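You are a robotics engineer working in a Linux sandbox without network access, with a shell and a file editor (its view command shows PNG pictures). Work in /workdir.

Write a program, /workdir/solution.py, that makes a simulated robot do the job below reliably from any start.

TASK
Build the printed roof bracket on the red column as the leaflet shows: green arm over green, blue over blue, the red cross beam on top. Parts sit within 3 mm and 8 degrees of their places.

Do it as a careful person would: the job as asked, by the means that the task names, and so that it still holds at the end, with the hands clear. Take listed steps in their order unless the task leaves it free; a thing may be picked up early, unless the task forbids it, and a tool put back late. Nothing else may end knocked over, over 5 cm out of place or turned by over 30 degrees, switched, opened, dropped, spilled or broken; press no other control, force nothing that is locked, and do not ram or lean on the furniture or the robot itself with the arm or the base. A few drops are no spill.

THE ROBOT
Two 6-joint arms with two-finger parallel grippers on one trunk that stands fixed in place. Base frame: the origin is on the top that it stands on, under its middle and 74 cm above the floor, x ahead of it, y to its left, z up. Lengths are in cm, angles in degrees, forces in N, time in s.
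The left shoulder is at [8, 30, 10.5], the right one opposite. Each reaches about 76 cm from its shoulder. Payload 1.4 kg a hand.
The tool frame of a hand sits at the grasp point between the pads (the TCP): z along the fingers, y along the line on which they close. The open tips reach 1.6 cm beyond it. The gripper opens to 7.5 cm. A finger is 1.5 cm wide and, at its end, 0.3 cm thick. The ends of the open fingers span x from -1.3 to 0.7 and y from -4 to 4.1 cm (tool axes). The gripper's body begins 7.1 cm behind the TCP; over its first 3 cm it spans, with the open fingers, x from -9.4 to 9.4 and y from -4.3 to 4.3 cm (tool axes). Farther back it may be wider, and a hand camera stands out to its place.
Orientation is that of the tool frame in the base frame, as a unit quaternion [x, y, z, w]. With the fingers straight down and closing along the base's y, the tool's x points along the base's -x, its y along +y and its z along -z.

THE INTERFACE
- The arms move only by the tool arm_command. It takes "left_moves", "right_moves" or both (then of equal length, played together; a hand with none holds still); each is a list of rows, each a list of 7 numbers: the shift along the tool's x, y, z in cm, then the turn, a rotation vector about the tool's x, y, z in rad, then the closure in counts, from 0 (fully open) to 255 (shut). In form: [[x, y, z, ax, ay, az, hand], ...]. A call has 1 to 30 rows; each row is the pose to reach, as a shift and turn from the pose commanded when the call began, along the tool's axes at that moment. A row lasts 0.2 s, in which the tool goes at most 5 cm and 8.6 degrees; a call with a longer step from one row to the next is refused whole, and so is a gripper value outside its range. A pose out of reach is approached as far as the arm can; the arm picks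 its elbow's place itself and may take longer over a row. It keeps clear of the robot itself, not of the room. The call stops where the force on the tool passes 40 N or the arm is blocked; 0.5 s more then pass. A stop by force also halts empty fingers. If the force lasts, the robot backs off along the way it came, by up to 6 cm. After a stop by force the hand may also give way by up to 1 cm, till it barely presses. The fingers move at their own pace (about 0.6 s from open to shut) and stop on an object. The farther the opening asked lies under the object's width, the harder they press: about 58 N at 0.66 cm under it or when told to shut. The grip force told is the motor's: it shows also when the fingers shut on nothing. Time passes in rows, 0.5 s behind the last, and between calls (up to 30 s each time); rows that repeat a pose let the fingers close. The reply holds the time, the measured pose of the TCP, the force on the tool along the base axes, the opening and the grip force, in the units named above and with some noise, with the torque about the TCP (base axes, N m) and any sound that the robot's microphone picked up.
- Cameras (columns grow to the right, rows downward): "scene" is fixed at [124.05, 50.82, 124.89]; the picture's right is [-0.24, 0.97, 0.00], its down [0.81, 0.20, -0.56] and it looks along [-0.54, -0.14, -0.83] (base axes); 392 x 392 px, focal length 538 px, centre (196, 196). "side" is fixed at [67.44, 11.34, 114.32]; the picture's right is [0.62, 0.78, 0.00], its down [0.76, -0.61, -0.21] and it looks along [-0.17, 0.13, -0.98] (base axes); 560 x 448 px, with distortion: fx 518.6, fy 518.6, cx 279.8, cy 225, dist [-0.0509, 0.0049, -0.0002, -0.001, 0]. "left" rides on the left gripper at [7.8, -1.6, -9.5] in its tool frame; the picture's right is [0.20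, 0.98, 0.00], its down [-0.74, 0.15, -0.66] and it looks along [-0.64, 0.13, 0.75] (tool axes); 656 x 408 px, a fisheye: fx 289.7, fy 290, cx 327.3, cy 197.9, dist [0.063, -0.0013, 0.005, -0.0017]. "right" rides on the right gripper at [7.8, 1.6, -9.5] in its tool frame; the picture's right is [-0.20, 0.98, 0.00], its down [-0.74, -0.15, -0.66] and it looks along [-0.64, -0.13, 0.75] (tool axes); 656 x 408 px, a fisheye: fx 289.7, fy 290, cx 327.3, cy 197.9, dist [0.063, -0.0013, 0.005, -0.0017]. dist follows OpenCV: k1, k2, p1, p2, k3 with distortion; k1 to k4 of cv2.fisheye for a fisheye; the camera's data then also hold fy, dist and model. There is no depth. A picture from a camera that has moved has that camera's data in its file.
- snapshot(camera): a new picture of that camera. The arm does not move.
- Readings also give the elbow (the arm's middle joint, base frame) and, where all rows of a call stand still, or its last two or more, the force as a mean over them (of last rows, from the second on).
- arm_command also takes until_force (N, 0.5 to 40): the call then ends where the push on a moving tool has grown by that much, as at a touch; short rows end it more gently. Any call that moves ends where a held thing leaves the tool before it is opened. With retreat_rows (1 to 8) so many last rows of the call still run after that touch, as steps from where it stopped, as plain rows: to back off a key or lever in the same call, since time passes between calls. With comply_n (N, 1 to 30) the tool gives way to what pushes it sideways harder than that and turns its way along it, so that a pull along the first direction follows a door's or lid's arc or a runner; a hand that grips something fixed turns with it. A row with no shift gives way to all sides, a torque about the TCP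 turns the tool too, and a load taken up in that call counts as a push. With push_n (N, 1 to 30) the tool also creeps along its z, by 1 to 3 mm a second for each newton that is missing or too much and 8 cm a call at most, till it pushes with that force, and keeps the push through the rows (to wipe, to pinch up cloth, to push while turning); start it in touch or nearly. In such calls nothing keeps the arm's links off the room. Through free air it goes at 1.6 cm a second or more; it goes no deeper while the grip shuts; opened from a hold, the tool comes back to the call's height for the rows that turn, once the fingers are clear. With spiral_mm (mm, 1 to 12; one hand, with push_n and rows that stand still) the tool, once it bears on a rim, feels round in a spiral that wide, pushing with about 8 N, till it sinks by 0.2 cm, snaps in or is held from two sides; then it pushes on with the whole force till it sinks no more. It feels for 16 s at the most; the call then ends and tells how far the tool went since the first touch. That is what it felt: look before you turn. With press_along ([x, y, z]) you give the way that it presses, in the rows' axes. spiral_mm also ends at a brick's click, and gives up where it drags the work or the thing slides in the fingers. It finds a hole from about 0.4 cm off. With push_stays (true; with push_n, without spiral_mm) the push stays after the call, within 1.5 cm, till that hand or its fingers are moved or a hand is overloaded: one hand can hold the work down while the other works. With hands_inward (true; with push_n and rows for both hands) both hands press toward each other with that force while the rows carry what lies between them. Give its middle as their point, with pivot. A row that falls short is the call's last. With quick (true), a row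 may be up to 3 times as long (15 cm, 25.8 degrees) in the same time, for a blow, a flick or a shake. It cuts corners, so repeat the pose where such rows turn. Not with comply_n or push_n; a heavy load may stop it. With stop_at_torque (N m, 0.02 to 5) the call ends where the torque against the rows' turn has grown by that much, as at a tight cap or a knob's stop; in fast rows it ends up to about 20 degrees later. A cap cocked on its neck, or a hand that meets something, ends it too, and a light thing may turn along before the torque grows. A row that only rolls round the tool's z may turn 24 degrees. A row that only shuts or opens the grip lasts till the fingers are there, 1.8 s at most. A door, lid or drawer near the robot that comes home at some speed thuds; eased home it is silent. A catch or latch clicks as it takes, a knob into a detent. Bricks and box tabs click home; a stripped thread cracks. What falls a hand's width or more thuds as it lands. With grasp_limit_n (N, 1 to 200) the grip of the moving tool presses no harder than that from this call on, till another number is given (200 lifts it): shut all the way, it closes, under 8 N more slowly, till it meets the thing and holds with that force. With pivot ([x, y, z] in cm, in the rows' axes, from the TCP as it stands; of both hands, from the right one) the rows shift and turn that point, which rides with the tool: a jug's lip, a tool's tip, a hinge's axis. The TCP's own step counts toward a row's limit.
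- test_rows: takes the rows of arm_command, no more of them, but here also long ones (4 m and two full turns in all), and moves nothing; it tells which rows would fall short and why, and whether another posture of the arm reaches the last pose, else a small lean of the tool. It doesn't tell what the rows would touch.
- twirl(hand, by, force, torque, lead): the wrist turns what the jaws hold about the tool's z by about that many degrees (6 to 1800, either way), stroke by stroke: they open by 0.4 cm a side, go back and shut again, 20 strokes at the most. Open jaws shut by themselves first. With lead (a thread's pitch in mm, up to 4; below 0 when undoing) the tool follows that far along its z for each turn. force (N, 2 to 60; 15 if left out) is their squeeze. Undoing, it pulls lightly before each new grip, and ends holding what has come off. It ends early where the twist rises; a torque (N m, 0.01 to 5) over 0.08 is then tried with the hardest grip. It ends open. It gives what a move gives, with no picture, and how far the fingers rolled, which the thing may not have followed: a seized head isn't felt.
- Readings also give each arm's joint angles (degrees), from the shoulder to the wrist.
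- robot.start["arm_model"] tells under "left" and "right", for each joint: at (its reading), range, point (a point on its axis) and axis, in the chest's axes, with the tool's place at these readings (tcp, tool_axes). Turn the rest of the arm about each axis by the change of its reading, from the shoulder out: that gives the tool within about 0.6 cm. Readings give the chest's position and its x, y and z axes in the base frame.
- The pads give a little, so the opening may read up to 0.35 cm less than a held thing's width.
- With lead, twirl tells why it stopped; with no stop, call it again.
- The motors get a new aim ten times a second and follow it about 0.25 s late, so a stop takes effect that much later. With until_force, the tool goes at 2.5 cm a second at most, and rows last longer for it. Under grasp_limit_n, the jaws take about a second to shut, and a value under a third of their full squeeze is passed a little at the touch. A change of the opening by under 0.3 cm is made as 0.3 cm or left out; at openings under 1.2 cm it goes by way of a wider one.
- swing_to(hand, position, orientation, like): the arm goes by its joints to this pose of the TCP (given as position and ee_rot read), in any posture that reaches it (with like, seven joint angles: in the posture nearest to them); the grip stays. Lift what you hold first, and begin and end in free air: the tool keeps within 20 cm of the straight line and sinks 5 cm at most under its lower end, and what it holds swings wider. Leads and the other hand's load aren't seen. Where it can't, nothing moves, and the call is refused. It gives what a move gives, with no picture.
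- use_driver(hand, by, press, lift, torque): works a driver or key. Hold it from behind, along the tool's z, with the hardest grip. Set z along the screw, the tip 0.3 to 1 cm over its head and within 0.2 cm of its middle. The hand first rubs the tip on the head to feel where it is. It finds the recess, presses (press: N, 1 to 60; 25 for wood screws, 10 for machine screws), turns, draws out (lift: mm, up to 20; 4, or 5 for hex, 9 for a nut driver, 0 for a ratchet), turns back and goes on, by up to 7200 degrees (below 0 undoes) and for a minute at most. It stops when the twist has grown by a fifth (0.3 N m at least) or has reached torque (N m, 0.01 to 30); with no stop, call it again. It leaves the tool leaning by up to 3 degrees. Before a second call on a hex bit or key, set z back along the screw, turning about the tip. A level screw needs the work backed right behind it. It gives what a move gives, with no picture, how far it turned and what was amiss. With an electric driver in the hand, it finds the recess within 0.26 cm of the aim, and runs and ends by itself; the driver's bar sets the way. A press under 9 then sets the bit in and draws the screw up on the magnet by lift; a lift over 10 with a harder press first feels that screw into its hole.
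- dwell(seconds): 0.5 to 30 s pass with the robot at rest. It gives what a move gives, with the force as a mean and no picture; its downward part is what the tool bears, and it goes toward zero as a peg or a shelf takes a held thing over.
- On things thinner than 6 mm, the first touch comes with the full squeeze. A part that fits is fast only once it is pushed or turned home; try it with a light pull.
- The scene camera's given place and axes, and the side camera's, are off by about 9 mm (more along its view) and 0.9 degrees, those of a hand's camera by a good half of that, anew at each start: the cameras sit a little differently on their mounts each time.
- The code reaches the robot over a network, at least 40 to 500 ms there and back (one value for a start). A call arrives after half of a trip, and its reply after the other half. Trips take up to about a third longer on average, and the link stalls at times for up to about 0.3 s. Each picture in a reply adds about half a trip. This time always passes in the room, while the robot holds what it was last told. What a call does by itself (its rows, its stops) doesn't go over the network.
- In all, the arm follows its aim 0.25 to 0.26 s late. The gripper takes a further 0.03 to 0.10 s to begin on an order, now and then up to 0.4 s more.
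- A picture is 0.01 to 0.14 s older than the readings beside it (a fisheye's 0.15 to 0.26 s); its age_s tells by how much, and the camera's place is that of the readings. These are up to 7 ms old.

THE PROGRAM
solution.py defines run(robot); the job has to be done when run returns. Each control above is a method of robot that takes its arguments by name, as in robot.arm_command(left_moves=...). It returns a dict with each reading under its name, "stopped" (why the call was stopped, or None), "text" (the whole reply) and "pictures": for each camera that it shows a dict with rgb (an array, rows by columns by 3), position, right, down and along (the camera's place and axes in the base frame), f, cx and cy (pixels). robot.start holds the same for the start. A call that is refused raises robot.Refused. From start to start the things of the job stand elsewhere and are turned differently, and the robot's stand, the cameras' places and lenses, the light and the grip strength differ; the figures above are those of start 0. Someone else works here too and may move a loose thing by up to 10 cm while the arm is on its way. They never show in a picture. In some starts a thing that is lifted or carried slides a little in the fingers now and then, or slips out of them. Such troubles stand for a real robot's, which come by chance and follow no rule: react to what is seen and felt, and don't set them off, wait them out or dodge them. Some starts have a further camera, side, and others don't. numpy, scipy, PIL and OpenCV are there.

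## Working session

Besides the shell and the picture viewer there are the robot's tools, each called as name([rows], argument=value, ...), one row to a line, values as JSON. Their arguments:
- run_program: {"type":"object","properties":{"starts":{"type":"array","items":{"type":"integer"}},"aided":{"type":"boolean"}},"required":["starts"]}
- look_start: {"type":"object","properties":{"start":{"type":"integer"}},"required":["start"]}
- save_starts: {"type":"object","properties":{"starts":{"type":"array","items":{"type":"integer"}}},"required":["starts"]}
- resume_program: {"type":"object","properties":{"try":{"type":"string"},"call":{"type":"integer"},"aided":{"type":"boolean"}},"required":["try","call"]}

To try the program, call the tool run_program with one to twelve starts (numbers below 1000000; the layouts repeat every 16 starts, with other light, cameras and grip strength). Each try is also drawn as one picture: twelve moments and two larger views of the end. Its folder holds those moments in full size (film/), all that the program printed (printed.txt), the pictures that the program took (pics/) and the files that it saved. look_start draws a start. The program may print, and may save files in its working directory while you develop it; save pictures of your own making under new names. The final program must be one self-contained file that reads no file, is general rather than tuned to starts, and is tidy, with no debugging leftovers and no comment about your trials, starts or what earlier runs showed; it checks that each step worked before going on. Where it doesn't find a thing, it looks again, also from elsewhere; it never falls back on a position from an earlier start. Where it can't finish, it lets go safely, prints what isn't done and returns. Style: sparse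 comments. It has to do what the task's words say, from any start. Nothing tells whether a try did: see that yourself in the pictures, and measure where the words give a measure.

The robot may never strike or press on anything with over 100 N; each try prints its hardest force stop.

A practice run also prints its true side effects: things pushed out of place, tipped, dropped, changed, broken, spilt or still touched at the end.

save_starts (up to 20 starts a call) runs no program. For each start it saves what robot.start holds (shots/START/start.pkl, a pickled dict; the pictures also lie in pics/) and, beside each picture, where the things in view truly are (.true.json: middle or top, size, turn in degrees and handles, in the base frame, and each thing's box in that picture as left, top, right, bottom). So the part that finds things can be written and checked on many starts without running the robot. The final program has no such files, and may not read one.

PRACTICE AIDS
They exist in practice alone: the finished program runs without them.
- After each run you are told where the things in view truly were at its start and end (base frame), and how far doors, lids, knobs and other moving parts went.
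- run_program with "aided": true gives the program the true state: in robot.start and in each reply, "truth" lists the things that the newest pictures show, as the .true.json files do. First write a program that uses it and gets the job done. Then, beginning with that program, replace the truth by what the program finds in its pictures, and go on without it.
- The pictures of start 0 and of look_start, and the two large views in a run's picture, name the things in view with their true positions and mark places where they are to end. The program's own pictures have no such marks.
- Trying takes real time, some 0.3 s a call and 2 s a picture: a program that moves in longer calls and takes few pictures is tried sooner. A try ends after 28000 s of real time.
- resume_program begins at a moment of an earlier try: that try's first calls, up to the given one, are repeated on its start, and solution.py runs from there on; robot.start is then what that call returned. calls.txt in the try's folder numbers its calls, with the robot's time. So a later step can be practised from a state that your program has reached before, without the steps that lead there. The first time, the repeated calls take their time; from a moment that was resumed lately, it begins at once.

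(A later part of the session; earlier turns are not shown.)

View /workdir/runs/032_start5010/film.png

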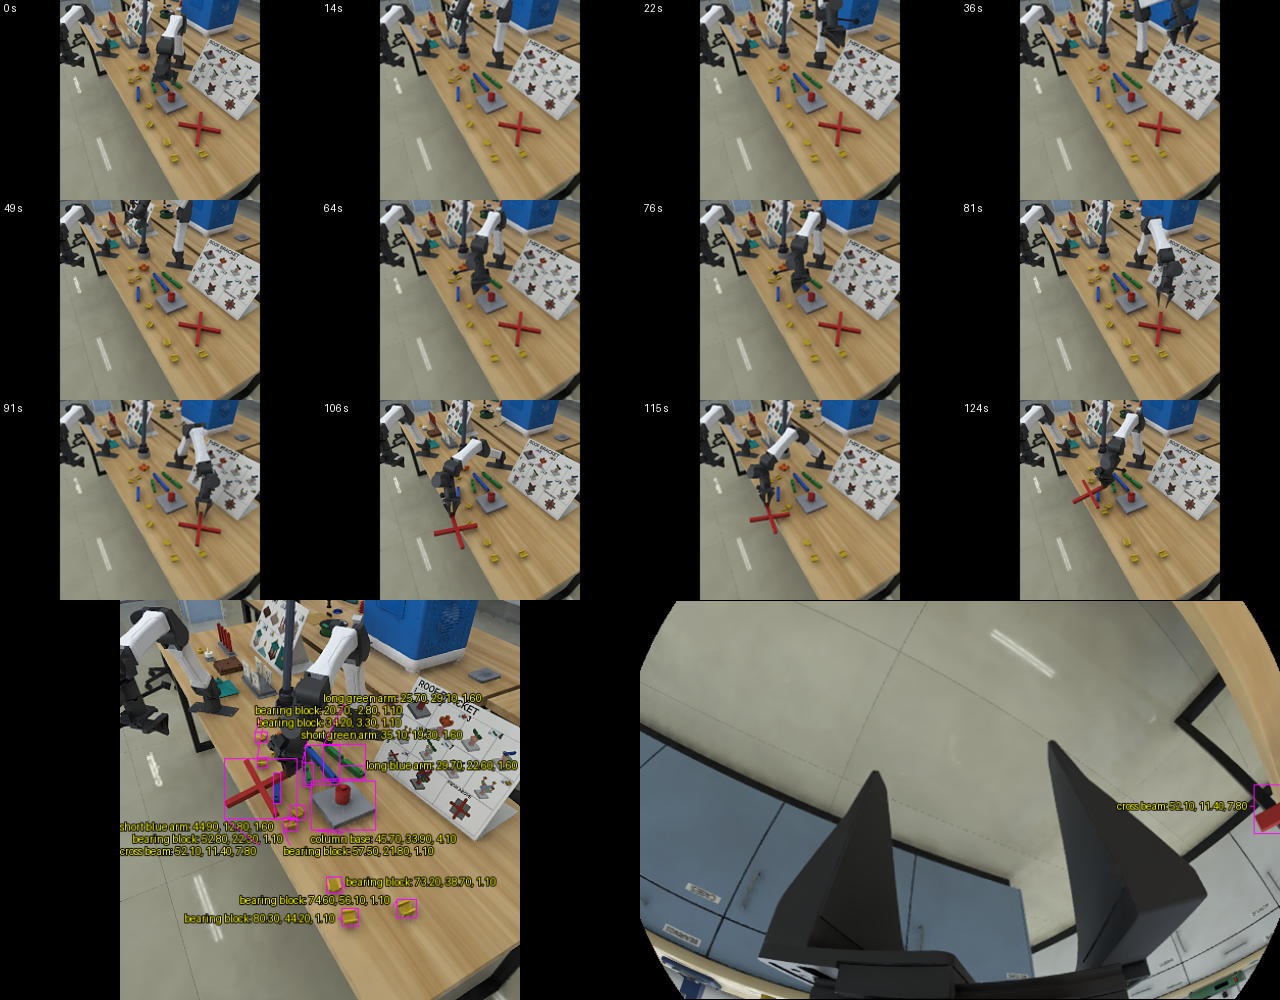

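View /workdir/runs/032_start5008/film.png

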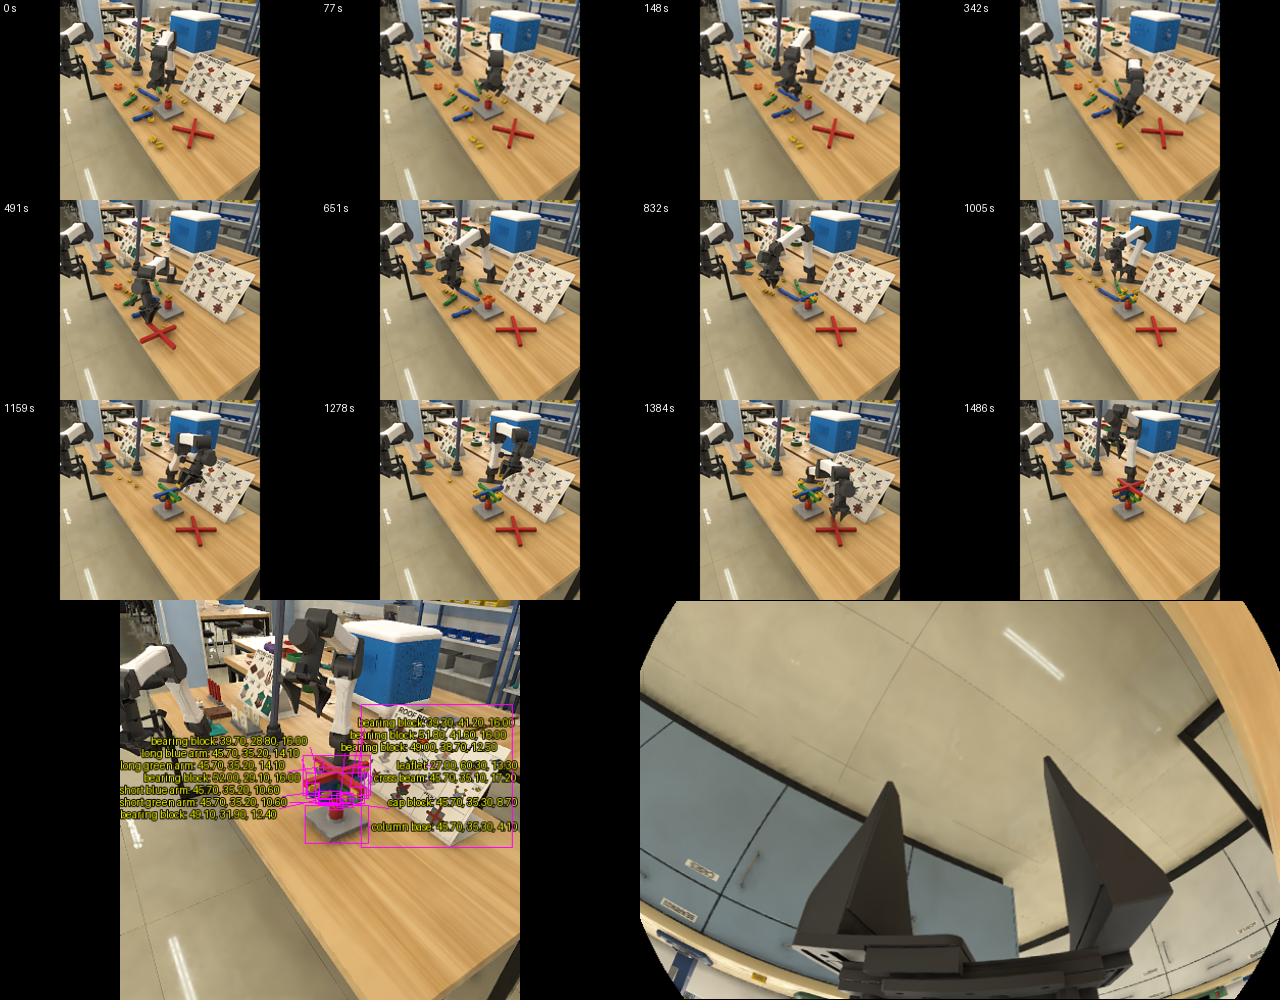

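```bash
cd /workdir && wc -l s/*.py && cat s/g_job.py | sed -n 1,420p
```

```text
   311 s/a_geometry.py
   326 s/b_vision.py
   469 s/c_scene.py
   299 s/d_room.py
    83 s/e_arm.py
   400 s/f_hand.py
   643 s/g_job.py
    82 s/z_dev.py
  2613 total
# ---------------------------------------------------------------- the job

LAST_PLACE = {p.kind: i for i, p in enumerate(PLACES)}
PROBES = .11 * np.array([[0, 0, 0], [-1, 0, 0], [0, 1, 0], [0, -1, 0], [1, 0, 0]])
# Sweeps with a stick: the radius of the stroke and the stick's slope, and how far its end passes the middle of the part.
STROKES, OVERHANG = ((1e4, 0), (28, 0), (1e4, 10)), 2.2


def rests_on(i, j):
    return any(s == j or rests_on(s, j) for s in PLACES[i].supports)


def standing(base, i, padding=0.):
    """The solids that may stand on the base by the time this place is filled."""
    height = PLACES[i].pose[2, 3]
    return [s for j, p in enumerate(PLACES) if j < i or (j > i and p.kind == 'block' and p.pose[2, 3] == height)
            for s in solids_of(p.kind, base @ p.pose, padding)]


class Builder(Handler):
    def __init__(self, robot, hand):
        super().__init__(robot, hand)
        self.handled, self.setbacks, self.jams, self.removals = Counter(), Counter(), Counter(), Counter()
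        self.lane, self.site, self.regrip, self.left_as_is = None, None, False, set()

    def base(self):
        if not self.scene.of_kind('base'):
            raise Setback('the base has gone from its place')
        return max(self.scene.of_kind('base'), key=lambda p: p.support)

    def built(self):
        return {p.place: p for p in self.scene.parts if p.place is not None}

    def nominal(self, i):
        return self.base().T @ PLACES[i].pose

    def goal(self, i, which=slice(None)):
        """The place as its supports, or some of them, truly sit."""
        nominal, built, before, after = self.nominal(i), self.built(), [], []
        for s in filter(built.get, PLACES[i].supports[which] + PLACES[i].guides):
            kind, planned = PLACES[s].kind, inv(nominal) @ self.nominal(s)
            anchors = apply(planned, np.array([[0, 0, 1.5]])) if kind == 'block' else box((-2, 2), (-2, 2), [0])
            before.append(anchors)
            after.append(apply(nearest_twin(kind, inv(nominal) @ built[s].T, planned) @ inv(planned), anchors))
        if not before:
            return nominal
        a, b = np.vstack(before), np.vstack(after)
        arms = a - a.mean(0)
        return nominal @ shift(*(b - a).mean(0)) @ turn(Z, np.cross(arms, b - a)[:, 2].sum() / (arms[:, :2] ** 2).sum())

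    def next_place(self):
        """The farthest open place of the leaflet's next step."""
        todo = [i for i in range(len(PLACES)) if i not in self.built()]
        step = [i for i in todo if PLACES[i].kind == PLACES[todo[0]].kind and i < todo[0] + 4
                and PLACES[i].pose[2, 3] == PLACES[todo[0]].pose[2, 3]]
        return max(step, key=lambda i: norm(self.nominal(i)[:2, 3] - FOOT[self.arm.hand][:2]), default=None)

    def picks(self, part, solids=None, skew=0.):
        """The rating and the pose of each grasp of the part where it lies; after setbacks with some chance in it."""
        solids = self.room.solids([part]) if solids is None else solids
        grasps = skewed(part.kind, GRASPS[part.kind][0], skew) if skew else grasps_at(part.kind, part.T)[0]
        score, twin = rate(self.room, part.kind, part.T, grasps, solids, spare=spare_for(skew))
        return score + self.room.random.normal(size=len(score)) * .05 * min(8, self.setbacks[len(self.built())]), twin @ grasps

    def outlook(self, part):
        """What will be in the way when the part's turn comes at the latest."""
        i = LAST_PLACE[part.kind]
        gone = [p for p in self.scene.parts if p.kind != 'base' and (LAST_PLACE[p.kind] <= i or p.place is not None)]
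        return self.room.solids(gone) + standing(self.base().T, i, 1.5)

    def suits(self, i, goal, solids):
        """How well each grasp suits this place, with the camera's view of the bracket."""
        kind = PLACES[i].kind
        poses, merits = GRASPS[kind]
        score, twin = rate(self.room, kind, goal, poses, solids)
        usable = np.flatnonzero(score > NEVER)
        if len(usable):
            bracket = solids_of('base', self.base().T) * 2 + standing(self.base().T, i)
            points = np.vstack([apply(s.T, s.shape.points[::len(s.shape.points) // 20]) for s in bracket])
            seen = self.sights(kind, shift(z=2) @ goal @ twin[usable] @ poses[usable], poses[usable], points)
            score[usable] -= 12 * np.maximum(0, .35 - seen)
        if 'blue' in kind:
            # With its notch below, it shows only by its ends whether it has slid lengthwise.
            ends = apply(inv(poses @ self.scene.mount), box((-1, 1), [0], [2.4]) * (SHAPES[kind][0].high[0] - 1, 1, 1))
            score -= .8 * (self.view.sample(self.view.valid, ends) == 0).any(1)
        return score + merits

    def wanted(self, part):
        """How well each grasp will suit the part's place."""
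        i, fixtures = LAST_PLACE[part.kind], self.room.solids([p for p in self.scene.parts if p.kind != 'base'])
        return np.max([self.suits(j, self.nominal(j), fixtures + standing(self.base().T, j))
                       for j in range(i - 3 * (part.kind == 'block'), i + 1)], 0)

    def righting(self, kind, grasps):
        """How well each grasp allows to let go of the part nearly upright."""
        spots = shift(*FOOT[self.arm.hand][:2]) @ shift(38) @ turn(Z, np.arange(0, 180, 30) * DEG)
        return np.max([rate(self.room, kind, spot @ rest, grasps, [])[0] for spot in spots for rest in tilts(kind, (14, 26))], 0)

    def free_space(self, *without):
        """A map of the distance to all that stands on the table."""
        table = self.scene.table
        free = np.ones(table.room.shape, np.uint8)
        for solid in self.room.solids(without):
            for piece in solid.shape.pieces:
                cv2.fillConvexPoly(free, cv2.convexHull(table.cells(apply(solid.T, piece))), 0)
        return cv2.distanceTransform(free, cv2.DIST_L2, 5) * table.CELL

    def spots(self, part):
        """Free poses on the table, some spacious ones first."""
        table, random, scene = self.scene.table, self.room.random, self.scene
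        azimuth, radius, yaw = random.uniform((-1.7, 20, 0), (1.7, 62, 2 * np.pi), (6000, 3)).T
        x, y = FOOT[scene.hand][:2, None] + radius * np.array([np.cos(azimuth), np.sin(azimuth)])
        T = shift(x, y) @ turn(Z, yaw)
        space = table.lookup(np.minimum(self.free_space(part), table.room - 1.5), apply(T, part.shapes[0].points[::12])).min(1)
        usable = (space > 1.2) & (x > 10)
        if scene.leaflet is not None:
            usable &= (inv(scene.leaflet) @ T)[:, 1, 3] < 0
        here = self.tool() if part is scene.held else part.T
        worth = (.25 * np.minimum(space, 5) - .012 * distance(T, here))[usable]
        order = np.argsort(-worth - random.uniform(0, .5, len(worth)))
        for i in np.r_[order[:60], random.permutation(order[60:])[:200]]:
            if self.lane is None or self.room.gaps(*self.lane, solids_of(part.kind, T[usable][i]))[:, 0].min() > 2.5:
                yield T[usable][i], worth[i]

    def restage(self, part, rest=np.eye(4), skews=(0,), least=0):
        """Lets go of the part, tilted like `rest`, where it offers at least so many good grasps; False if there is no way to."""
        kind, room, rights = part.kind, self.room, rest[2, 2] > .8
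        if part is self.scene.held:
            holds, grasps, held, ease, skew = np.zeros(1), None, inv(part.T)[None], .15, 0
        else:
            held, merits = grasps_at(kind, part.T)
            (holds, grasps), skew = max(((self.picks(part, skew=s), s) for s in skews), key=lambda o: (o[0][0] + merits).max())
            holds, ease = holds + merits, 0
        holds = np.where(((rest @ twins(kind)[:, None] @ held)[..., 2, 2] < -.4).any(0), holds, NEVER)
        if holds.max() == NEVER:
            return False
        poses, merits = grasps_at(kind, rest)
        wanted = self.wanted(part) if rights else self.righting(kind, poses) + merits
        first, second = (np.argsort(-v)[:min(150, np.sum(v > NEVER))] for v in (holds, wanted))
        now, later, options = room.solids([part]), self.outlook(part), []
        for spot, worth in self.spots(part):
            down = rate(room, kind, spot @ rest, held[first], now, ease)[0] + holds[first]
            if down.max() > NEVER:
                up = rate(room, kind, spot if rights else spot @ rest, poses[second], later + now)[0]
                worth += down.max() + (up + wanted[second]).max(initial=-12) - 3 * (np.sum(up > -1) < 4)
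                if np.sum(up > -1.1) >= least:
                    options.append((worth, spot @ rest, first[down.argmax()]))
                if sum(option[0] > 0 for option in options) >= 8:
                    break
        if not options:
            return False
        _, T, best = max(options, key=lambda option: option[0])
        self.handled[part] += 1
        sure = part.upright() if part is not self.scene.held else self.width() > 1
        if part is not self.scene.held:
            self.pick(part, grasps[best], spare_for(skew))
        self.lay(T)
        settled = shift(*part.centre()[:2]) @ turn(Z, heading(part.T))
        if sure and rest[2, 2] > .99:
            self.scene.reset(part, *lying(settled))
            self.look()
        else:
            self.expect(part, settled if rights else part.T)
        return True

    def set_down(self, part):
        """Moves the part, and brings it as near to upright as its grasps allow."""
        if part.kind == 'base':
            return self.move_base()
        angles = (0, 14, 26, 90, 102, 114) + (180,) * (part is self.scene.held)
        return any(self.restage(part, rest) for rest in tilts(part.kind, angles)) or (part is self.scene.held and self.let_go())

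    def let_go(self):
        """Lowers the load, however it hangs, to a free spot and as flat as the hand can lean, and opens the fingers."""
        scene, part, corners = self.scene, self.scene.held, self.scene.held.shapes[0].corners
        tools = turn(Y, np.arange(-70, 71, 10) * DEG) @ DOWN
        heights = np.maximum(1.8, -apply(tools @ part.T, corners)[..., 2].min(1))
        for k, (spot, _) in itertools.product(np.argsort(heights), self.spots(part)):
            T = spot @ shift(*-apply(tools[k] @ part.T, corners).mean(0)[:2], heights[k] + .3) @ tools[k]
            q, slack = scene.joints_for(shift(z=np.array([LIFT, 0])) @ T)
            if slack.min() > DEG and self.room.gaps(q, 7.5, self.room.solids(), Load(part.kind, part.T)).min() > .15:
                self.go(q[0])
                self.glide(T, .4)
                self.release((T @ part.T)[2, 3])
                self.rise(LIFT)
                self.expect(part, levelled(part.T))
                return True
        return False

    def buildable(self, T, least):
        """Whether, with the base at this pose, each place can be filled in so many of the grasps that the table allows."""
        room, hand = self.room, np.vstack([self.room.hand_balls, FINGER_BALLS])
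        solids = room.solids(self.scene.parts) + solids_of('base', T)
        for i, place in sorted(enumerate(PLACES), key=lambda item: (item[1].kind != 'block', -item[0])):
            grasps = GRASPS[place.kind][0]
            grasps = grasps[(apply(grasps, hand[:, :3])[..., 2] - hand[:, 3]).min(1) > .3]
            if np.sum(rate(room, place.kind, T @ place.pose, grasps, solids + standing(T, i))[0] > NEVER) < least:
                return False
        return True

    def badly_sited(self):
        """Whether the bare base stands where the arm could not finish the bracket."""
        T = self.base().T
        if self.built() or (self.site is not None and distance(T, self.site) < 1):
            return False
        self.site = T if self.buildable(T, 2) else None
        return self.site is None

    def move_base(self):
        """Lifts the base by its column to the nearest free pose at which all of the bracket is within reach."""
        scene, room, table, base = self.scene, self.room, self.scene.table, self.base()
        if base is scene.held:
            here, holds, grasps = self.tool() @ base.T, np.zeros(1), inv(base.T)[None]
        else:
            here, (holds, grasps) = base.T, self.picks(base)
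        x, y, yaw = box(np.arange(-12, 12.1, 1.5), np.arange(-12, 12.1, 1.5), np.arange(-45, 45, 9) * DEG).T
        poses = (shift(x + here[0, 3], y + here[1, 3]) @ turn(Z, heading(here) + yaw))[np.argsort(norm([x, y, 9 * yaw], axis=0))]
        plate = box(np.linspace(-7, 7, 11), np.linspace(-7, 7, 11), [0])
        free = table.lookup(np.minimum(self.free_space(base), table.room), apply(poses, plate)).min(1) > .9
        for least, T in itertools.product((3, 2, 0) if base is scene.held else (3, 2), poses[free][:400]):
            score = holds + rate(room, 'base', T, grasps, room.solids([base]), .15 * (base is scene.held))[0]
            if score.max() > NEVER and self.buildable(T, least):
                break
        else:
            return False
        if base is not scene.held:
            self.pick(base, grasps[score.argmax()])
        self.lay(T)
        scene.reset(base, *lying(levelled(base.T)))
        self.site = T
        self.inspect(base.centre(), 3)
        return True

    def leeway(self, part, moves, space):
        """How many of these moves the part can make without meeting anything or nearing the table's edge."""
        table, moves = self.scene.table, np.vstack([np.zeros(3), moves])
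        spaces = table.lookup(space, apply(part.T, part.shapes[0].points[::4]) + moves[:, None]).min(1)
        edges = table.lookup(table.room, part.centre() + moves)
        return np.cumprod((spaces >= min(1.2, spaces[0])) & (edges >= min(4, edges[0])))[1:].sum()

    def remoteness(self, part):
        return norm((part.centre() - FOOT[self.arm.hand])[:2])

    def grips(self, part, move=np.zeros(3)):
        """How many good grasps the part offers, loose things aside, once it has moved by `move`."""
        return np.sum(self.picks(Part(part.kind, shift(*move) @ part.T), self.room.solids(self.scene.loose()))[0] > -1.6)

    def sweeps(self, part, stick, grasps, move=np.zeros(3)):
        """Ways to push the part on from `move` with a stick's side: the part's path, the stick's, the grasp and the comfort."""
        scene, room, kind = self.scene, self.room, stick.kind
        solids, space, options = room.solids([part, stick]), self.free_space(part, stick), []
        part = Part(part.kind, shift(*move) @ part.T)
        own = solids_of(part.kind, part.T)
        for angle, side, (radius, slope) in itertools.product(np.arange(0, 360, 7.5) * DEG, (1, -1), STROKES):
            frame, pivot = shift(*part.centre()[:2], .5) @ turn(Z, angle), shift(y=side * radius)
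            arc = frame @ pivot @ turn(Z, side * np.arange(-1, 13) / radius) @ inv(pivot)
            path = (arc[2:] - frame)[:, :3, 3]
            leeway = self.leeway(part, path, space)
            if leeway < 2:
                continue
            behind = WIDTH[kind] / 2 - apply(inv(frame) @ part.T, part.shapes[0].corners)[:, 0].min()
            poses = (arc[:leeway + 2] @ shift(-behind) @ QUARTER[-side] @ shift(OVERHANG) @ turn(Y, slope * DEG)
                     @ shift(-stick.shapes[0].high[0]))
            descent = shift(z=np.array([LIFT, LIFT / 2])) @ poses[0]
            q, slack = scene.joints_for(np.concatenate([descent, poses])[:, None] @ grasps)
            reach = np.cumprod(slack > 2 * DEG, 0).sum(0) + np.minimum(slack.min(0), .2)
            for k in np.argsort(-reach)[:min(4, np.sum(reach > 5.5))]:
                gaps = room.gaps(q[:, k], WIDTH[kind], own + solids, Load(kind, inv(grasps[k])))
                gaps[3:, :len(own)] = FAR
                most = np.cumprod((gaps[:, :-1].min(1) > .7) & (gaps[:, -1] > .3) & (slack[:, k] > 2 * DEG)).sum() - 4
                if most > 1:
                    options.append((path[:most], poses, k, min(slack[:4, k].min() / (10 * DEG), 1) - .05 * slope))
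        return options

    def course(self, part, stick, grasps):
        """Where a series of sweeps leaves the part, until it can be taken; empty if there is no such series."""
        out, still = (part.centre() - FOOT[self.arm.hand]) * (1, 1, 0), np.zeros(3)
        havens = [turn(Z, angle * DEG)[:3, :3] @ unit(out) * r - out for angle in range(-42, 43, 6) for r in (40, 46, 52, 57)]
        havens = np.array([move for move in havens if self.grips(part, move) > 2] or [-out])
        paths, visited = [[still]], []
        while paths and len(visited) < 30:
            path = paths.pop(np.argmin([3 * len(path) + norm(havens - path[-1], axis=1).min() for path in paths]))
            here = path[-1]
            if self.grips(part, here) > 2:
                return list(part.centre() + path)[1:]
            if all(norm(here - move) > 2.5 for move in visited):
                visited.append(here)
                strokes = {tuple(move) for moves, *_ in self.sweeps(part, stick, grasps, here) for move in moves[:0:-4]}
                paths += [path + [here + stroke] for stroke in strokes]
        return []

    def toward(self, part, stick, grasps, target):
        """The sweeps that bring the part much nearer to the target: merit, grasp, the stick's first and last pose, move."""
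        options, wanted = [], target - part.centre()
        for path, poses, k, comfort in self.sweeps(part, stick, grasps):
            misses = norm(path - wanted, axis=1)
            if misses.min() < .6 * norm(wanted):
                options.append((.5 * comfort - misses.min(), k, poses[0], poses[misses.argmin() + 2], path[misses.argmin()]))
        return options

    def rake(self, part):
        """Takes a long part by its end, and sweeps this one to where it can be taken."""
        scene = self.scene
        sticks = [p for p in scene.loose() if p is not part and p.shapes[0].high[0] > 10 and p.upright()]
        for stick in sorted(sticks, key=lambda p: p.kind != 'cross beam') if self.grips(part) < 2 else ():
            (holds, grasps), (poses, merits) = self.picks(stick), GRASPS[stick.kind]
            ends = np.flatnonzero((holds > NEVER) & (poses[:, 0, 3] < -7) & (poses[:, 0, 2] > 0))
            turned, ends = (twins(stick.kind)[:, None] @ poses[ends]).reshape(-1, 4, 4), np.tile(ends, FOLDS[stick.kind])
            course = self.course(part, stick, turned) if len(ends) else []
            if course:
                break
        else:
            return False
        options = self.toward(part, stick, turned, course[0])
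        _, best = max((worth + (holds + merits)[ends[k]], ends[k]) for worth, k, *_ in options)
        self.handled[part] += 1
        self.pick(stick, grasps[best])
        for target in course:
            self.watch_load()
            grasps = twins(stick.kind) @ inv(stick.T)
            options = self.toward(part, stick, grasps, target)
            if not options or scene.missing():
                break
            _, k, *stroke = max(options, key=lambda option: option[0])
            self.sweep(part, grasps[k], *stroke)
            part = min(scene.of_kind(part.kind), key=lambda p: distance(p.T, part.T), default=part)
        self.lane = next(iter(self.lanes(part)), None)
        return True

    def pulls(self, part, solids, space):
        """Ways to draw the part nearer under the fingers: their merit, the tool's pose, the pull and the postures."""
        scene, room = self.scene, self.room

        def clearance(q):
            return (room.gaps(q, 0, solids) - np.r_[np.ones(len(solids)), .4, .4]).min(1)

        tools, touches, merits = drags(room, part)
        gaps = clearance(scene.joints_for(tools)[0]) if len(tools) else np.zeros(0)
        inward, options = unit((FOOT[scene.hand] - part.centre()) * (1, 1, 0)), []
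        for angle in np.array([0, -10, 10, -20, 20]) * DEG:
            way = turn(Z, angle)[:3, :3] @ inward
            behind, aside = -touches @ way, norm(np.cross(touches, way), axis=1)
            worth = merits + np.minimum(behind, 1.3) - aside + .4 * np.minimum(gaps, 1.5) - .5 * abs(angle)
            best = [k for k in np.argsort(-worth) if gaps[k] > 0 and behind[k] > .7 and aside[k] < .7][:80]
            if not best:
                continue
            moves = np.outer(range(1, 6), way)
            q, slack = scene.joints_for(shift(*moves.T)[:, None] @ tools[best])
            clear = (clearance(q.reshape(-1, 6)).reshape(slack.shape) > 0) & (slack > 0)
            steps = np.minimum(np.cumprod(clear, 0).sum(0), self.leeway(part, moves, space))
            options += [(worth[k] + .3 * n * np.cos(angle), tools[k], n * way, q[:n, column])
                        for column, (k, n) in enumerate(zip(best, steps)) if n >= 2]
        return sorted(options, key=lambda option: -option[0])

    def draw_nearer(self, part):
        options = self.pulls(part, self.room.solids([part]), self.free_space(part))
        if options:
            self.handled[part] += 1
            self.drag(part, *options[0][1:3])
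        return bool(options)

    def lanes(self, part):
        """Postures and opening of the ways in which the hand could get at the part, were no loose thing around."""
        scene, fixtures = self.scene, self.room.solids(self.scene.loose())
        score, grasps = self.picks(part, fixtures)
        if score.max() == NEVER:
            return [(option[3], 3.) for option in self.pulls(part, fixtures, np.full(scene.table.room.shape, FAR))[:60:2]]
        return [(scene.joints_for(shift(z=np.array([0, 1.5, 3])) @ part.T @ grasp)[0], span(part.kind, grasp) + SPARE)
                for grasp in grasps[np.argsort(-score)[:min(30, np.sum(score > NEVER))]]]

    def make_way(self, part):
        """Moves a loose part that keeps the hand from this one."""
        others = [p for p in self.scene.loose() if p is not part]
        solids = [s for p in others for s in solids_of(p.kind, p.T)]
        blocked = [(self.room.gaps(*lane, solids)[:, :-2].min(0), lane) for lane in self.lanes(part)]
        for gaps, self.lane in sorted(blocked, key=lambda b: (b[0] < 1) @ [p.shapes[0].radius + 9 for p in others])[:5]:
            if any(self.handled[others[k]] < 4 and (self.set_down(others[k]) or self.draw_nearer(others[k]))
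                   for k in np.argsort(gaps)[:3] if gaps[k] < 1):
                return True
        self.lane = None
        return False

    def improve(self, parts):
        """Applies the gentlest remedy that makes one of the parts easier to take."""
        remedies = (lambda p: self.restage(p, least=self.prospects(p)[1] + 1) if p.upright() else self.set_down(p),
                    self.rake,
                    lambda p: p.kind == 'block' and self.remoteness(p) > 60 and self.draw_nearer(p),
                    lambda p: p.upright() and any(self.restage(p, skews=(-s * DEG, s * DEG)) for s in (9, 17, 25)),
                    self.make_way,
                    self.draw_nearer)
        return any(self.handled[part] < 9 and remedy(part) for remedy in remedies for part in parts)

    def prospects(self, part):
        """How many grasps, and how many good ones, the part will offer when its turn comes."""
        score = self.picks(part, self.outlook(part))[0]
        return np.sum(score > NEVER), np.sum(score > -1.1)

    def awkward(self, part):
        possible, good = self.prospects(part)
        return not part.upright() or not possible or (self.handled[part] < 3 and good < 3)

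    def provide(self):
        """Moves, while there is room for the hand, a part that would be out of reach when its turn comes."""
        return self.improve(sorted(filter(self.awkward, self.scene.loose()), key=self.remoteness))

    def fetch(self, i):
        """Picks up a part for this place, or makes one easier to get."""
        kind = PLACES[i].kind
        wanted, options = self.suits(i, self.goal(i), self.room.solids()), []
        for part in self.scene.loose():
            if part.kind == kind:
                score, grasps = self.picks(part)
                score = score + (wanted if part.T[2, 2] > .8 else NEVER)
                options.append((score.max(), part, grasps[score.argmax()]))
        options.sort(key=lambda option: -option[0])
        score, part, grasp = options[0]
        if score < wanted.max() - 1.8 and not self.handled[part] and self.restage(part):
            return
        if score > NEVER:
            self.pick(part, grasp)
```

```bash
cd /workdir && sed -n 420,643p s/g_job.py; cat s/z_dev.py; cat w/replay.py
```

```text
            self.pick(part, grasp)
        elif not self.improve([option[1] for option in options]):
            raise Setback(f'no way to bring a {kind} to its place')

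    def unsettle(self):
        """The bracket is about to be touched, and may shift a little."""
        self.checked = False
        for part in self.built().values():
            self.scene.loosen(part, (.06, .06, .01), (.1, .1, .6))
        self.scene.loosen(self.base(), (.02, .02, 0), (0, 0, .1))

    def insert(self, i):
        """Lowers the held part into its place. A blue arm enters the green one's notch, and then draws it into line."""
        place, entry = PLACES[i], slice(-1 if 'blue' in PLACES[i].kind else 0, None)
        aside = shift(*apply(turn(Z, self.arm.q[0]), PROBES)[self.jams[i] % len(PROBES)])
        lift = self.bring(lambda: aside @ self.goal(i, entry), place.depth)
        goal = aside @ self.goal(i, entry)
        self.unsettle()
        self.align(goal, place.depth + .3, .04, 8)
        if 'blue' in place.kind:
            self.lower(goal, place.depth - .7)
            self.scene.loosen(self.built()[place.supports[-1]], (.15, .15, 0), (0, 0, .5))
            goal = aside @ self.goal(i, slice(-1))
            self.align(goal, place.depth - .8, .06, 3)
        self.lower(goal, min(place.depth, .9) - .38, watch=True)
        self.lower(goal, .08)
        if place.kind != 'block':
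            # The stack has some play, and goes along as the part is drawn to the leaflet's measure.
            self.align(shift(z=goal[2, 3] - self.nominal(i)[2, 3]) @ self.nominal(i), .25, .09, 3)
        self.release(goal[2, 3])
        return lift

    def fill(self, i):
        part = self.scene.held
        lift = self.insert(i)
        part.place, part.T = i, nearest_twin(part.kind, part.T, self.nominal(i))
        self.rise(lift)
        self.look(search=False)
        self.doubtful |= not self.shows(part) or bool(self.faults())
        if not self.doubtful:
            self.seat(part)

    def seat(self, part):
        place = PLACES[part.place]
        anchors = [(self.built()[s], PLACES[s].pose) for s in place.supports] or [(self.base(), np.eye(4))]
        play = (.4 if 'green' in part.kind else .1, .1, .02)
        for anchor, T in anchors:
            self.scene.tie(part, anchor, inv(T) @ place.pose, play, (.4, .4, 2))

    def sits_badly(self, part):
        if not all(map(self.built().get, PLACES[part.place].supports)):
            return True
        goal, (x, y, _) = self.goal(part.place), part.shapes[0].high
        marks = np.array([[x, 0, 1], [-x, 0, 1], [0, y, 1], [0, -y, 1]])
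        error = apply(inv(goal) @ nearest_twin(part.kind, part.T, goal), marks) - marks
        return abs(error[:, 2].mean()) > .27 or np.abs(error[:, 2]).max() > .45 or norm(error[:, :2], axis=1).max() > .55

    def faults(self):
        return [part for part in self.built().values() if part not in self.left_as_is and self.sits_badly(part)]

    def audit(self):
        """Measures the bracket anew from several sides."""
        scene, sightings = self.scene, {part: [] for part in self.built().values()}
        for part in sightings:
            scene.loosen(part, (.15, .15, .15), (1.5, 1.5, 1.5))

        def note():
            for part in sightings:
                if self.seen[part][1] >= 15:
                    sightings[part].append(self.shows(part))

        self.inspect(self.base().T[:3, 3] + (0, 0, max((p.T[2, 3] for p in sightings), default=4)), 3, (17, 25), note)
        self.doubtful, self.checked = False, True
        for i, part in sorted(self.built().items(), reverse=True):
            needed = part.kind != 'block' and any(rests_on(j, i) for j in self.built())
            if len(sightings[part]) > 1 and not any(sightings[part]) and not needed:
                scene.dropped.add(part.kind)
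                scene.forget(part)
        for _, part in sorted(self.built().items()):
            if not self.sits_badly(part):
                self.seat(part)

    def take_off(self):
        """Picks up the topmost part that sits badly, or rests on one that does."""
        built, faults = self.built(), self.faults()
        i = max(i for i in built if any(i == p.place or rests_on(i, p.place) for p in faults))
        score, grasps = self.picks(built[i])
        if score.max() == NEVER or self.removals[i] >= 3:
            return self.left_as_is.update(faults)
        self.unsettle()
        self.pick(built[i], grasps[(score + grasps_at(built[i].kind, built[i].T)[1]).argmax()])
        self.removals[i] += 1

    def search(self):
        """Looks over the table, from where it was last seen, for a part that is missing."""
        scene, table, foot = self.scene, self.scene.table, FOOT[self.arm.hand] * (1, 1, 0)
        kind = scene.missing()[0]
        count, hint, tried = len(scene.of_kind(kind)), scene.last_seen.get(kind, foot) * (1, 1, 0), []
        points = grid(hint, 8, 0., 13.).reshape(-1, 3)
        points = points[(table.lookup(table.room, points) > 0) & (norm(points - foot, axis=1) < 78) & (points[:, 0] > -5)]
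        for point in [hint, hint, *points[np.argsort(norm(points - hint, axis=1))]]:
            self.inspect(point, 1, (24, 40))
            blobs = [] if kind == 'base' else sorted(self.silhouette(kind).blobs, key=lambda blob: -blob.area)
            for blob in blobs:
                on_table = table.lookup(table.room, blob.point + box((-2, 2), (-2, 2), [0])).any()
                if (len(scene.of_kind(kind)) <= count and on_table
                        and blob.area > SHAPES[kind][0].radius and all(norm(blob.point - p) > 4 for p in tried)):
                    tried.append(blob.point)
                    self.examine(kind, blob.point)
            if len(scene.of_kind(kind)) > count:
                return
        raise Setback(f'cannot find the {kind}')

    def recover(self, setback):
        scene, held = self.scene, self.scene.held
        self.lane, self.regrip = None, isinstance(setback, Awkward)
        if held and self.slipped():
            print(f'the {held.kind} slipped out of the fingers')
            held.T = self.tool() @ held.T
            scene.forget(held)
            scene.dropped.add(held.kind)
            self.doubtful = bool(self.built())
        elif isinstance(setback, Lost) and setback.part in scene.parts:
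            if scene.fixed(setback.part):
                self.doubtful = True
            else:
                scene.forget(setback.part)
                scene.dropped |= {setback.part.kind} - {'base'}
        elif isinstance(setback, Jammed):
            self.jams[self.next_place()] += 1
            self.regrip = self.jams[self.next_place()] % 2 == 0
        else:
            self.room.failures.append(self.arm.q)
        self.back_off()
        if isinstance(setback, Lost) and scene.missing():
            self.search()

    def advance(self):
        """Does the next thing that is needed; False when the bracket stands."""
        scene = self.scene
        scene.dropped.intersection_update(scene.missing())
        if not scene.held:
            self.lane = None
        if scene.missing() and not (scene.held and 'base' not in scene.missing()):
            self.search()
        elif self.doubtful or (not self.checked and (self.faults() or self.next_place() is None)):
            self.audit()
        elif scene.held:
            i, kind = self.next_place(), scene.held.kind
            ready = PLACES[i].kind == kind and self.width() == WIDTH[kind] and not self.regrip
            if ready and not self.faults() and not self.badly_sited():
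                self.fill(i)
            elif not self.set_down(scene.held):
                raise Setback(f'no place to set the {kind} down')
            self.regrip = False
        elif self.badly_sited():
            if not self.move_base():
                self.site = self.base().T
        elif self.faults():
            self.take_off()
        elif self.next_place() is None:
            return False
        elif not self.provide():
            self.fetch(self.next_place())
        return True

    def build(self):
        self.survey()
        if 'base' not in self.scene.missing():
            self.inspect(self.base().centre(), 3)
        setback = None
        for _ in range(250):
            try:
                if setback:
                    self.recover(setback)
                setback = None
                if not self.advance():
                    return
            except Setback as error:
                print(error)
                setback = error
                self.setbacks[len(self.built())] += 1
                if self.setbacks[len(self.built())] > 24:
                    break
        raise Stuck('too many setbacks')

    def withdraw(self):
        """Sets down what the hand still holds and takes it clear of everything."""
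        for attempt in range(5):
            try:
                self.back_off()
                held = self.scene.held
                if held and self.slipped():
                    self.scene.forget(held)
                elif held and not (self.set_down(held) if attempt < 2 else self.let_go()):
                    continue
                return self.go(tower(self.arm.q[0] / DEG, 0))
            except Setback as error:
                print(error)
        print('the hand could not be taken clear')

    def report(self):
        undone = [place.kind for i, place in enumerate(PLACES) if i not in self.built()]
        askew = [part.kind for part in self.left_as_is if part in self.built().values()]
        if undone:
            print('not built in:', ', '.join(undone))
        if askew:
            print('not seated well:', ', '.join(askew))
        if not undone + askew:
            print('the bracket stands')


def run(robot):
    hand = working_hand(robot)
    if hand is None:
        print('nothing is built: no parts are to be seen')
        return
    builder = Builder(robot, hand)
    try:
        builder.build()
    except (Stuck, Setback, robot.Refused, ValueError, LookupError) as error:
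        print('giving up:', error)
    builder.withdraw()
    builder.report()


# ---------------------------------------------------------------- DEV
import pickle, time, traceback
np.set_printoptions(precision=2, suppress=True, linewidth=190)
_LOG, _TXT, _T = [], open('dev.txt', 'w'), [0.]
def dev(*a):
    print('%4d %6.1f' % (len(_LOG), _T[0]), *a, file=_TXT, flush=True)
class _Rec:
    def __init__(s, robot):
        s.r, s.start, s.Refused = robot, robot.start, robot.Refused
    def __getattr__(s, name):
        def call(**kw):
            try:
                r = getattr(s.r, name)(**kw)
            except s.r.Refused as e:
                _LOG.append((name, kw, e.args)); dev('REFUSED', name, e); raise
            _T[0] = r.get('time_s', _T[0])
            k = dict(r)
            if k.get('pictures'):
                k['pictures'] = {c: {**p, 'rgb': cv2.imencode('.png', p['rgb'])[1]} for c, p in k['pictures'].items()}
            _LOG.append((name, kw, k))
            if r.get('stopped') or r.get('sound') or r.get('sounds'): dev('STOPPED', r.get('stopped'), r.get('sound'), r.get('sounds'))
            return r
        return call
def _wrap(cls, name, before=None, after=None):
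    f = getattr(cls, name)
    def g(self, *a, **k):
        if before: before(self, *a, **k)
        r = f(self, *a, **k)
        if after: after(self, r, *a, **k)
        return r
    setattr(cls, name, g)
def _mm(e): return '[%s]' % ' '.join('%.1f' % x for x in e / np.array([.1, .1, .1, DEG, DEG, DEG]))
def _short(k): return 'P' if k == 'base' else ''.join(w[0] for w in k.split()[:2]).upper()
_STATES = []
def _looked(s, r, **k):
    sc = s.scene
    _STATES.append((len(_LOG), s.arm.q, s.arm.gap, sc.errors.copy(), [(p.kind, p.T, p.place, p is sc.held) for p in sc.parts]))
    odd = ['%s%s:%.2f/%d' % (_short(p.kind), '' if p.place is None else p.place, *v) for p, v in s.seen.items() if v[1] >= 15 and v[0] < .7]
    h = sc.held
    dev('  look n=%d' % len(sc.parts), 'held %.2f/%d %s' % (*s.seen[h], _mm(log(h.T @ inv(getattr(s, '_held0', h.T))))) if h else '', *odd)
def _fault(s, p):
    n = s.nominal(p.place)
    return _mm(log(inv(n) @ nearest_twin(p.kind, p.T, n)))
def _filled(s, r, i):
    if i in s.built():
        p = s.built()[i]
        dev('PLACED', i, p.kind, _fault(s, p), 'goal', _mm(log(inv(s.nominal(i)) @ s.goal(i))), s.seen.get(p))
def _picked(s, r, part, *a):
    s._held0 = part.T; dev('  gap', s.arm.gap)
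_wrap(Handler, 'look', after=_looked)
_wrap(Handler, 'pick', lambda s, p, g, *a: dev('PICK', *a, p.kind, p.T[:3, 3], 'grasp', g[:3, 3], 'lean %.0f' % (np.arcsin(-(p.T @ g)[2, 0]) / DEG), s.scene.joints_for(p.T @ g)[0] // DEG), _picked)
_wrap(Handler, 'bring', lambda s, goal, *a, **k: dev('PUT', goal()[:3, 3], 'tilt %.0f' % (np.arccos(min(1, goal()[2, 2])) / DEG)))
_wrap(Handler, 'glide', after=lambda s, r, T, *a, **k: dev('    glide', _mm(np.r_[(s.tool() - T)[:3, 3], log(s.tool() @ inv(T))[3:]])))
_wrap(Handler, 'home_in', after=lambda s, r, T, *a: dev('    home %.2f' % (10 * r), _mm(np.r_[(s.tool() - T)[:3, 3], log(s.tool() @ inv(T))[3:]])))
_wrap(Arm, 'travel', after=lambda s, r, legs: dev('    travel', len(legs), 'free %.1f' % min(f.min() for q, f in legs), (s.q - s.wanted) / DEG))
_wrap(Handler, 'tipped', after=lambda s, r: dev('    tipped %.2f' % r))
_wrap(Handler, 'wiggle', after=lambda s, r, f: dev('WIGGLE', s.scene.held.kind, _mm(np.r_[(s.tool() @ s.scene.held.T - f)[:3, 3], 0, 0, 0])))
_wrap(Handler, 'drag', lambda s, p, c, pull: dev('DRAG', p.kind, p.T[:3, 3], 'r %.1f' % norm(p.T[:2, 3] - FOOT[s.arm.hand][:2]), pull, s.scene.joints_for(c)[0] // DEG, 'yaw %.0f' % ((heading(p.T) - np.arctan2(pull[1], pull[0])) / DEG % 180)))
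_wrap(Handler, 'sweep', lambda s, p, g, T, E, st: dev('SWEEP', 'arc %.0f slope %.0f' % (heading(inv(T) @ E) / DEG, np.arccos(min(1, T[2, 2])) / DEG), p.kind, p.T[:3, 3], 'r %.1f' % norm(p.T[:2, 3] - FOOT[s.arm.hand][:2]), st, s.scene.joints_for(T @ g)[0] // DEG), lambda s, r, p, *a: dev('SWEPT', p in s.scene.parts, s.seen.get(p), p.T[:3, 3], 'r %.1f' % norm(p.T[:2, 3] - FOOT[s.arm.hand][:2])))
_wrap(Scene, 'adopt', after=lambda s, r, kind, *a: dev('ADOPT', r, kind, s.parts[-1].centre(), 'up', s.parts[-1].T[2, :3]))
_wrap(Handler, 'expect', after=lambda s, r, p, T: dev('EXPECT', p.kind, p in s.scene.parts, s.seen.get(p), p.centre() - T[:3, 3]))
_wrap(Lookout, 'gone', after=lambda s, r, *a: r and dev('GONE', *[(p.kind, p.centre()) for p in r]))
_wrap(Scene, 'weigh_rivals', after=lambda s, r, v, q, g, fit, *a: [dev('FLIP', p.T[:3, 3], p.place, p.lead) for p in s.parts if misfit(p.kind, r.poses[p], fit.poses[p])[1] > 1 and len(_LOG) > 31])
_wrap(Builder, 'search', lambda s: dev('SEARCH', s.scene.missing()))
_wrap(Builder, 'audit', after=lambda s, r: dev('AUDIT', *['%d%s' % (p.place, _fault(s, p)) for p in s.faults()]))
_wrap(Builder, 'fill', after=_filled)
_wrap(Builder, '__init__', after=lambda s, r, *a: globals().update(_B=s))
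_wrap(Setback, '__init__', lambda s, *a: dev('SETBACK', *a))
_run = run
def run(robot):
    t = time.process_time(), time.time()
    try:
        _run(_Rec(robot))
    except BaseException:
        dev(traceback.format_exc()); print(traceback.format_exc()[-400:])
    finally:
        print('calls', len(_LOG), 'looks', len(_STATES), 'sim %.0f cpu %.0f real %.0f' % (_T[0], time.process_time() - t[0], time.time() - t[1]))
        pickle.dump((robot.start, _LOG, _STATES, _B.scene.leaflet, _B.arm.hand), open('log.pkl', 'wb'))
        if _B.scene.of_kind('base'):
            for i, p in sorted(_B.built().items()): dev('END', i, p.kind, _fault(_B, p))
# replay.py VARIANT runs... : re-runs the filter over logged pictures; believed-true relative to the base (mm)
import os;os.environ['OMP_NUM_THREADS']=os.environ['OPENBLAS_NUM_THREADS']='1'
import sys,glob,pickle,numpy as np
np.set_printoptions(precision=2,suppress=True,linewidth=190)
SRC=''.join(open(f).read() for f in sorted(glob.glob('/workdir/s/[a-y]_*.py')))
from variants import VAR
for v in sys.argv[1].split('+'):
    for a,b in VAR[v]:
        assert a in SRC,a
        SRC=SRC.replace(a,b)
exec(SRC);cv2.setNumThreads(1)
NAME={'cap block':'cap','bearing block':'block','column base':'base'}
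def picture(LOG,n,hand):
    p=dict(LOG[n-1][2]['pictures'][hand]);p['rgb']=cv2.imdecode(p['rgb'],1);return p
def rel(sc,q,p,tr,h):
    T=sc.tool(q)@p.T if p is sc.held else p.T;B=sc.of_kind('base')[0].T
    t=[x for x in tr if NAME.get(x['name'],x['name'])==p.kind];tb=[x for x in tr if x['name']=='column base']
    if not t or not tb: return
    tb=tb[0];yaw=tb['yaw']+90*round((heading(B)/DEG-tb['yaw'])/90);Bt=shift(*tb['centre'][:2])@turn(Z,yaw*DEG)
    c=apply(inv(B)@T,p.shapes[0].centre[None])[0]
    if norm(c[:2])>11: return
    t=min(t,key=lambda x:norm(apply(inv(Bt),np.array([x['centre']]))[0]-c));e=c-apply(inv(Bt),np.array([t['centre']]))[0]
    a=np.arctan2(*(Bt[:2,3]-FOOT[h][:2])[::-1])
    return [*(10*turn(Z,yaw*DEG-a)[:3,:3]@e),((heading(inv(B)@T)/DEG-t['yaw']+yaw)+45)%90-45]
held_rows,end_rows,tilt=[],[],[]
_f=Scene.follow_strays
def _fs(s,v,q,gap,fit,fresh,skip):
    before=[p for p in s.loose() if p.kind!='block' and fit.expected.get(p,0)>=40 and share(fit,p)<.72];r=_f(s,v,q,gap,fit,fresh,skip)
    if os.environ.get('S'):
        for p in before: print('  ',d[-11:],n,p.kind,'%.2f/%d bare %d'%(share(fit,p),fit.expected[p],fit.bare[p]),'GONE' if p not in s.parts else 'moved %.1f'%distance(r.poses[p],fit.poses[p]) if p in fresh else '')
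    return r
Scene.follow_strays=_fs
for d in sorted(sum([glob.glob('/workdir/runs/'+a.replace('/','_start')+'*') for a in sys.argv[2:]],[])):
  try:
    st,LOG,ST,leaf,h=pickle.load(open(d+'/log.pkl','rb'))
    g=white_balance(picture(LOG,ST[0][0],h));sc=Scene(h,inv(read_pose(st,h))@camera_pose(st['pictures'][h]))
    B=Builder.__new__(Builder);B.scene=sc;last=None
    def moves(a,b): return [(i,l) for i,l in enumerate(LOG[a:b],a) if l[0]=='arm_command' and isinstance(l[2],dict)]
    for k,(n,q,gap,err,parts) in enumerate(ST):
        v=View(picture(LOG,n,h),g)
        if k<11:
            sc.observe(v,q,gap,fingers=k<3)
            if k==10: sc.observe(View(st['pictures'][h],g),read_joints(st,h),st[h+'_finger_gap']);sc.leaflet=leaf
            continue
        n0,q0,gap0,_,parts0=ST[k-1];H=[p for p in parts if p[3]];placed=None;tr=LOG[n-1][2].get('truth') or []
        search=[p[0] for p in parts]!=[p[0] for p in parts0] or bool(sc.missing()) or any(distance(a[1],b[1])>1 and a[3]==b[3] for a,b in zip(parts,parts0))
        if H and not sc.held:
            i=[i for i,l in moves(n0,n) if 'grasp_limit_n' in l[1]][0];qq=read_joints(moves(0,i)[-1][1][2],h)
            sc.take(min(sc.of_kind(H[0][0]),key=lambda p:distance(p.T,sc.tool(qq))),qq)
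            if os.environ.get('P') and 'arm' in sc.held.kind: sc.held.T=exp(np.random.default_rng(n).normal(size=6)*(.25,0,.3,0,4*DEG,0))@sc.held.T
        elif sc.held and not H:
            p=sc.held;op=[l for i,l in moves(n0,n) if l[1][h+'_moves'][-1][6]<255]
            new={x[2] for x in parts}-{x[2] for x in parts0}
            T=sc.tool(read_joints(op[0][2],h))@p.T if op else None
            if T is None or (not new and T[2,3]>1): sc.forget(p)
            else:
                sc.held=None
                if new:
                    i=new.pop();sc.reset(p,shift(z=B.goal(i)[2,3]-T[2,3])@T,spread(T,(.2,.2,.2),(2,2,2)))
                    p.place,p.T=i,nearest_twin(p.kind,p.T,B.nominal(i))
                    for o in B.built().values(): sc.loosen(o,(.06,.06,.01),(.1,.1,.6))
                    sc.loosen(B.base(),(.02,.02,0),(0,0,.1));placed=p
                    if last: held_rows.append([i,*last])
                else: sc.reset(p,*lying(levelled(T)))
        if sc.held: sc.loosen(sc.held,(.04,.01,.04),(.2,.5,.2))
        if k==len(ST)-3:
            for o in B.built().values(): sc.loosen(o,(.15,.15,.15),(1.5,1.5,1.5))
        if not B.built() and sc.of_kind('base'):
            b=B.base();L=[p[1] for p in parts if p[0]=='base']
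            if L and misfit('block',b.T,L[0])[1]>.7 or L and (b.T[:3,0]@L[0][:3,0])<0:
                S=inv(b.T)@nearest_twin('base',b.T,L[0]);A=np.eye(len(sc.cov));A[sc.slot(b),sc.slot(b)]=adjoint(inv(S));sc.cov=A@sc.cov@A.T;b.T=b.T@S
        seen=sc.observe(v,q,gap,fingers=not sc.held and not placed and abs(gap-gap0)>.2,search=search and not sc.held)
        for kind in set(sc.missing()):
            for x in parts:
                if x[0]==kind and not x[3] and x[2] is None and all(distance(p.T,x[1])>1.5 for p in sc.of_kind(kind)) and len(sc.of_kind(kind))<COUNT[kind]:
                    sc.reset(Part(kind,x[1]),*(lying(levelled(x[1])) if x[1][2,2]>.99 else anyhow(x[1])))
        if placed: B.seat(placed)
        if sc.held and sc.of_kind('base'):
            last=rel(sc,q,sc.held,tr,h);p=sc.held;T=sc.tool(q)@p.T;i=LAST_PLACE[p.kind]
            if os.environ.get('I') and last and 'arm' in p.kind and distance(T,B.base().T@PLACES[i].pose)<PLACES[i].depth+.9:
                Bt=B.base().T;a=np.arctan2(*(Bt[:2,3]-FOOT[h][:2])[::-1]);e=turn(Z,a-heading(sc.tool(q)))[:3,:3]@last[:3]
                print('I',d[-11:].replace('_start','/'),n,''.join(w[0] for w in p.kind.split()[:2]).upper(),'%.1f'%(np.sign(apply(p.T,p.shapes[0].centre[None])[0,0])*abs(inv(p.T)[0,3])),'%.2f %d'%seen[p],'%.1f %.1f %.1f %.1f'%(*e,last[3]),flush=True)
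    tr=sum([LOG[s[0]-1][2].get('truth') or [] for s in ST[-3:]],[])
    e=[[i,*r] for i,p in B.built().items() for r in [rel(sc,q,p,tr,h)] if r];end_rows+=e
    b=B.base().T;a=np.arctan2(*(b[:2,3]-FOOT[h][:2])[::-1]);tilt.append([*(turn(Z,-a)[:3,:3]@b[:3,2])[:2]/DEG,10*b[2,3]])
    if os.environ.get('V'): print(d[-11:],np.mean([x[1:] for x in e if x[0]>6],0),np.array(tilt[-1]),flush=True)
  except Exception as ex: import traceback;print(d[-11:],'failed',n,repr(ex)[:80],traceback.extract_tb(ex.__traceback__)[0].lineno)
print('==',sys.argv[1],'tilt/z',np.mean(tilt,0),np.std(tilt,0))
for name,rows in (('held',held_rows),('end',end_rows)):
    R=np.array(rows);R=R[norm(R[:,1:4],axis=1)<6]
    print(name,' | '.join('%s %s±%s'%(nm,R[np.isin(R[:,0],ids),1:4].mean(0).round(1),R[np.isin(R[:,0],ids),1:4].std(0).round(1)) for nm,ids in (('short',(1,2)),('long',(7,8)),('up',(9,10,11,12)),('X',(13,)))))
```

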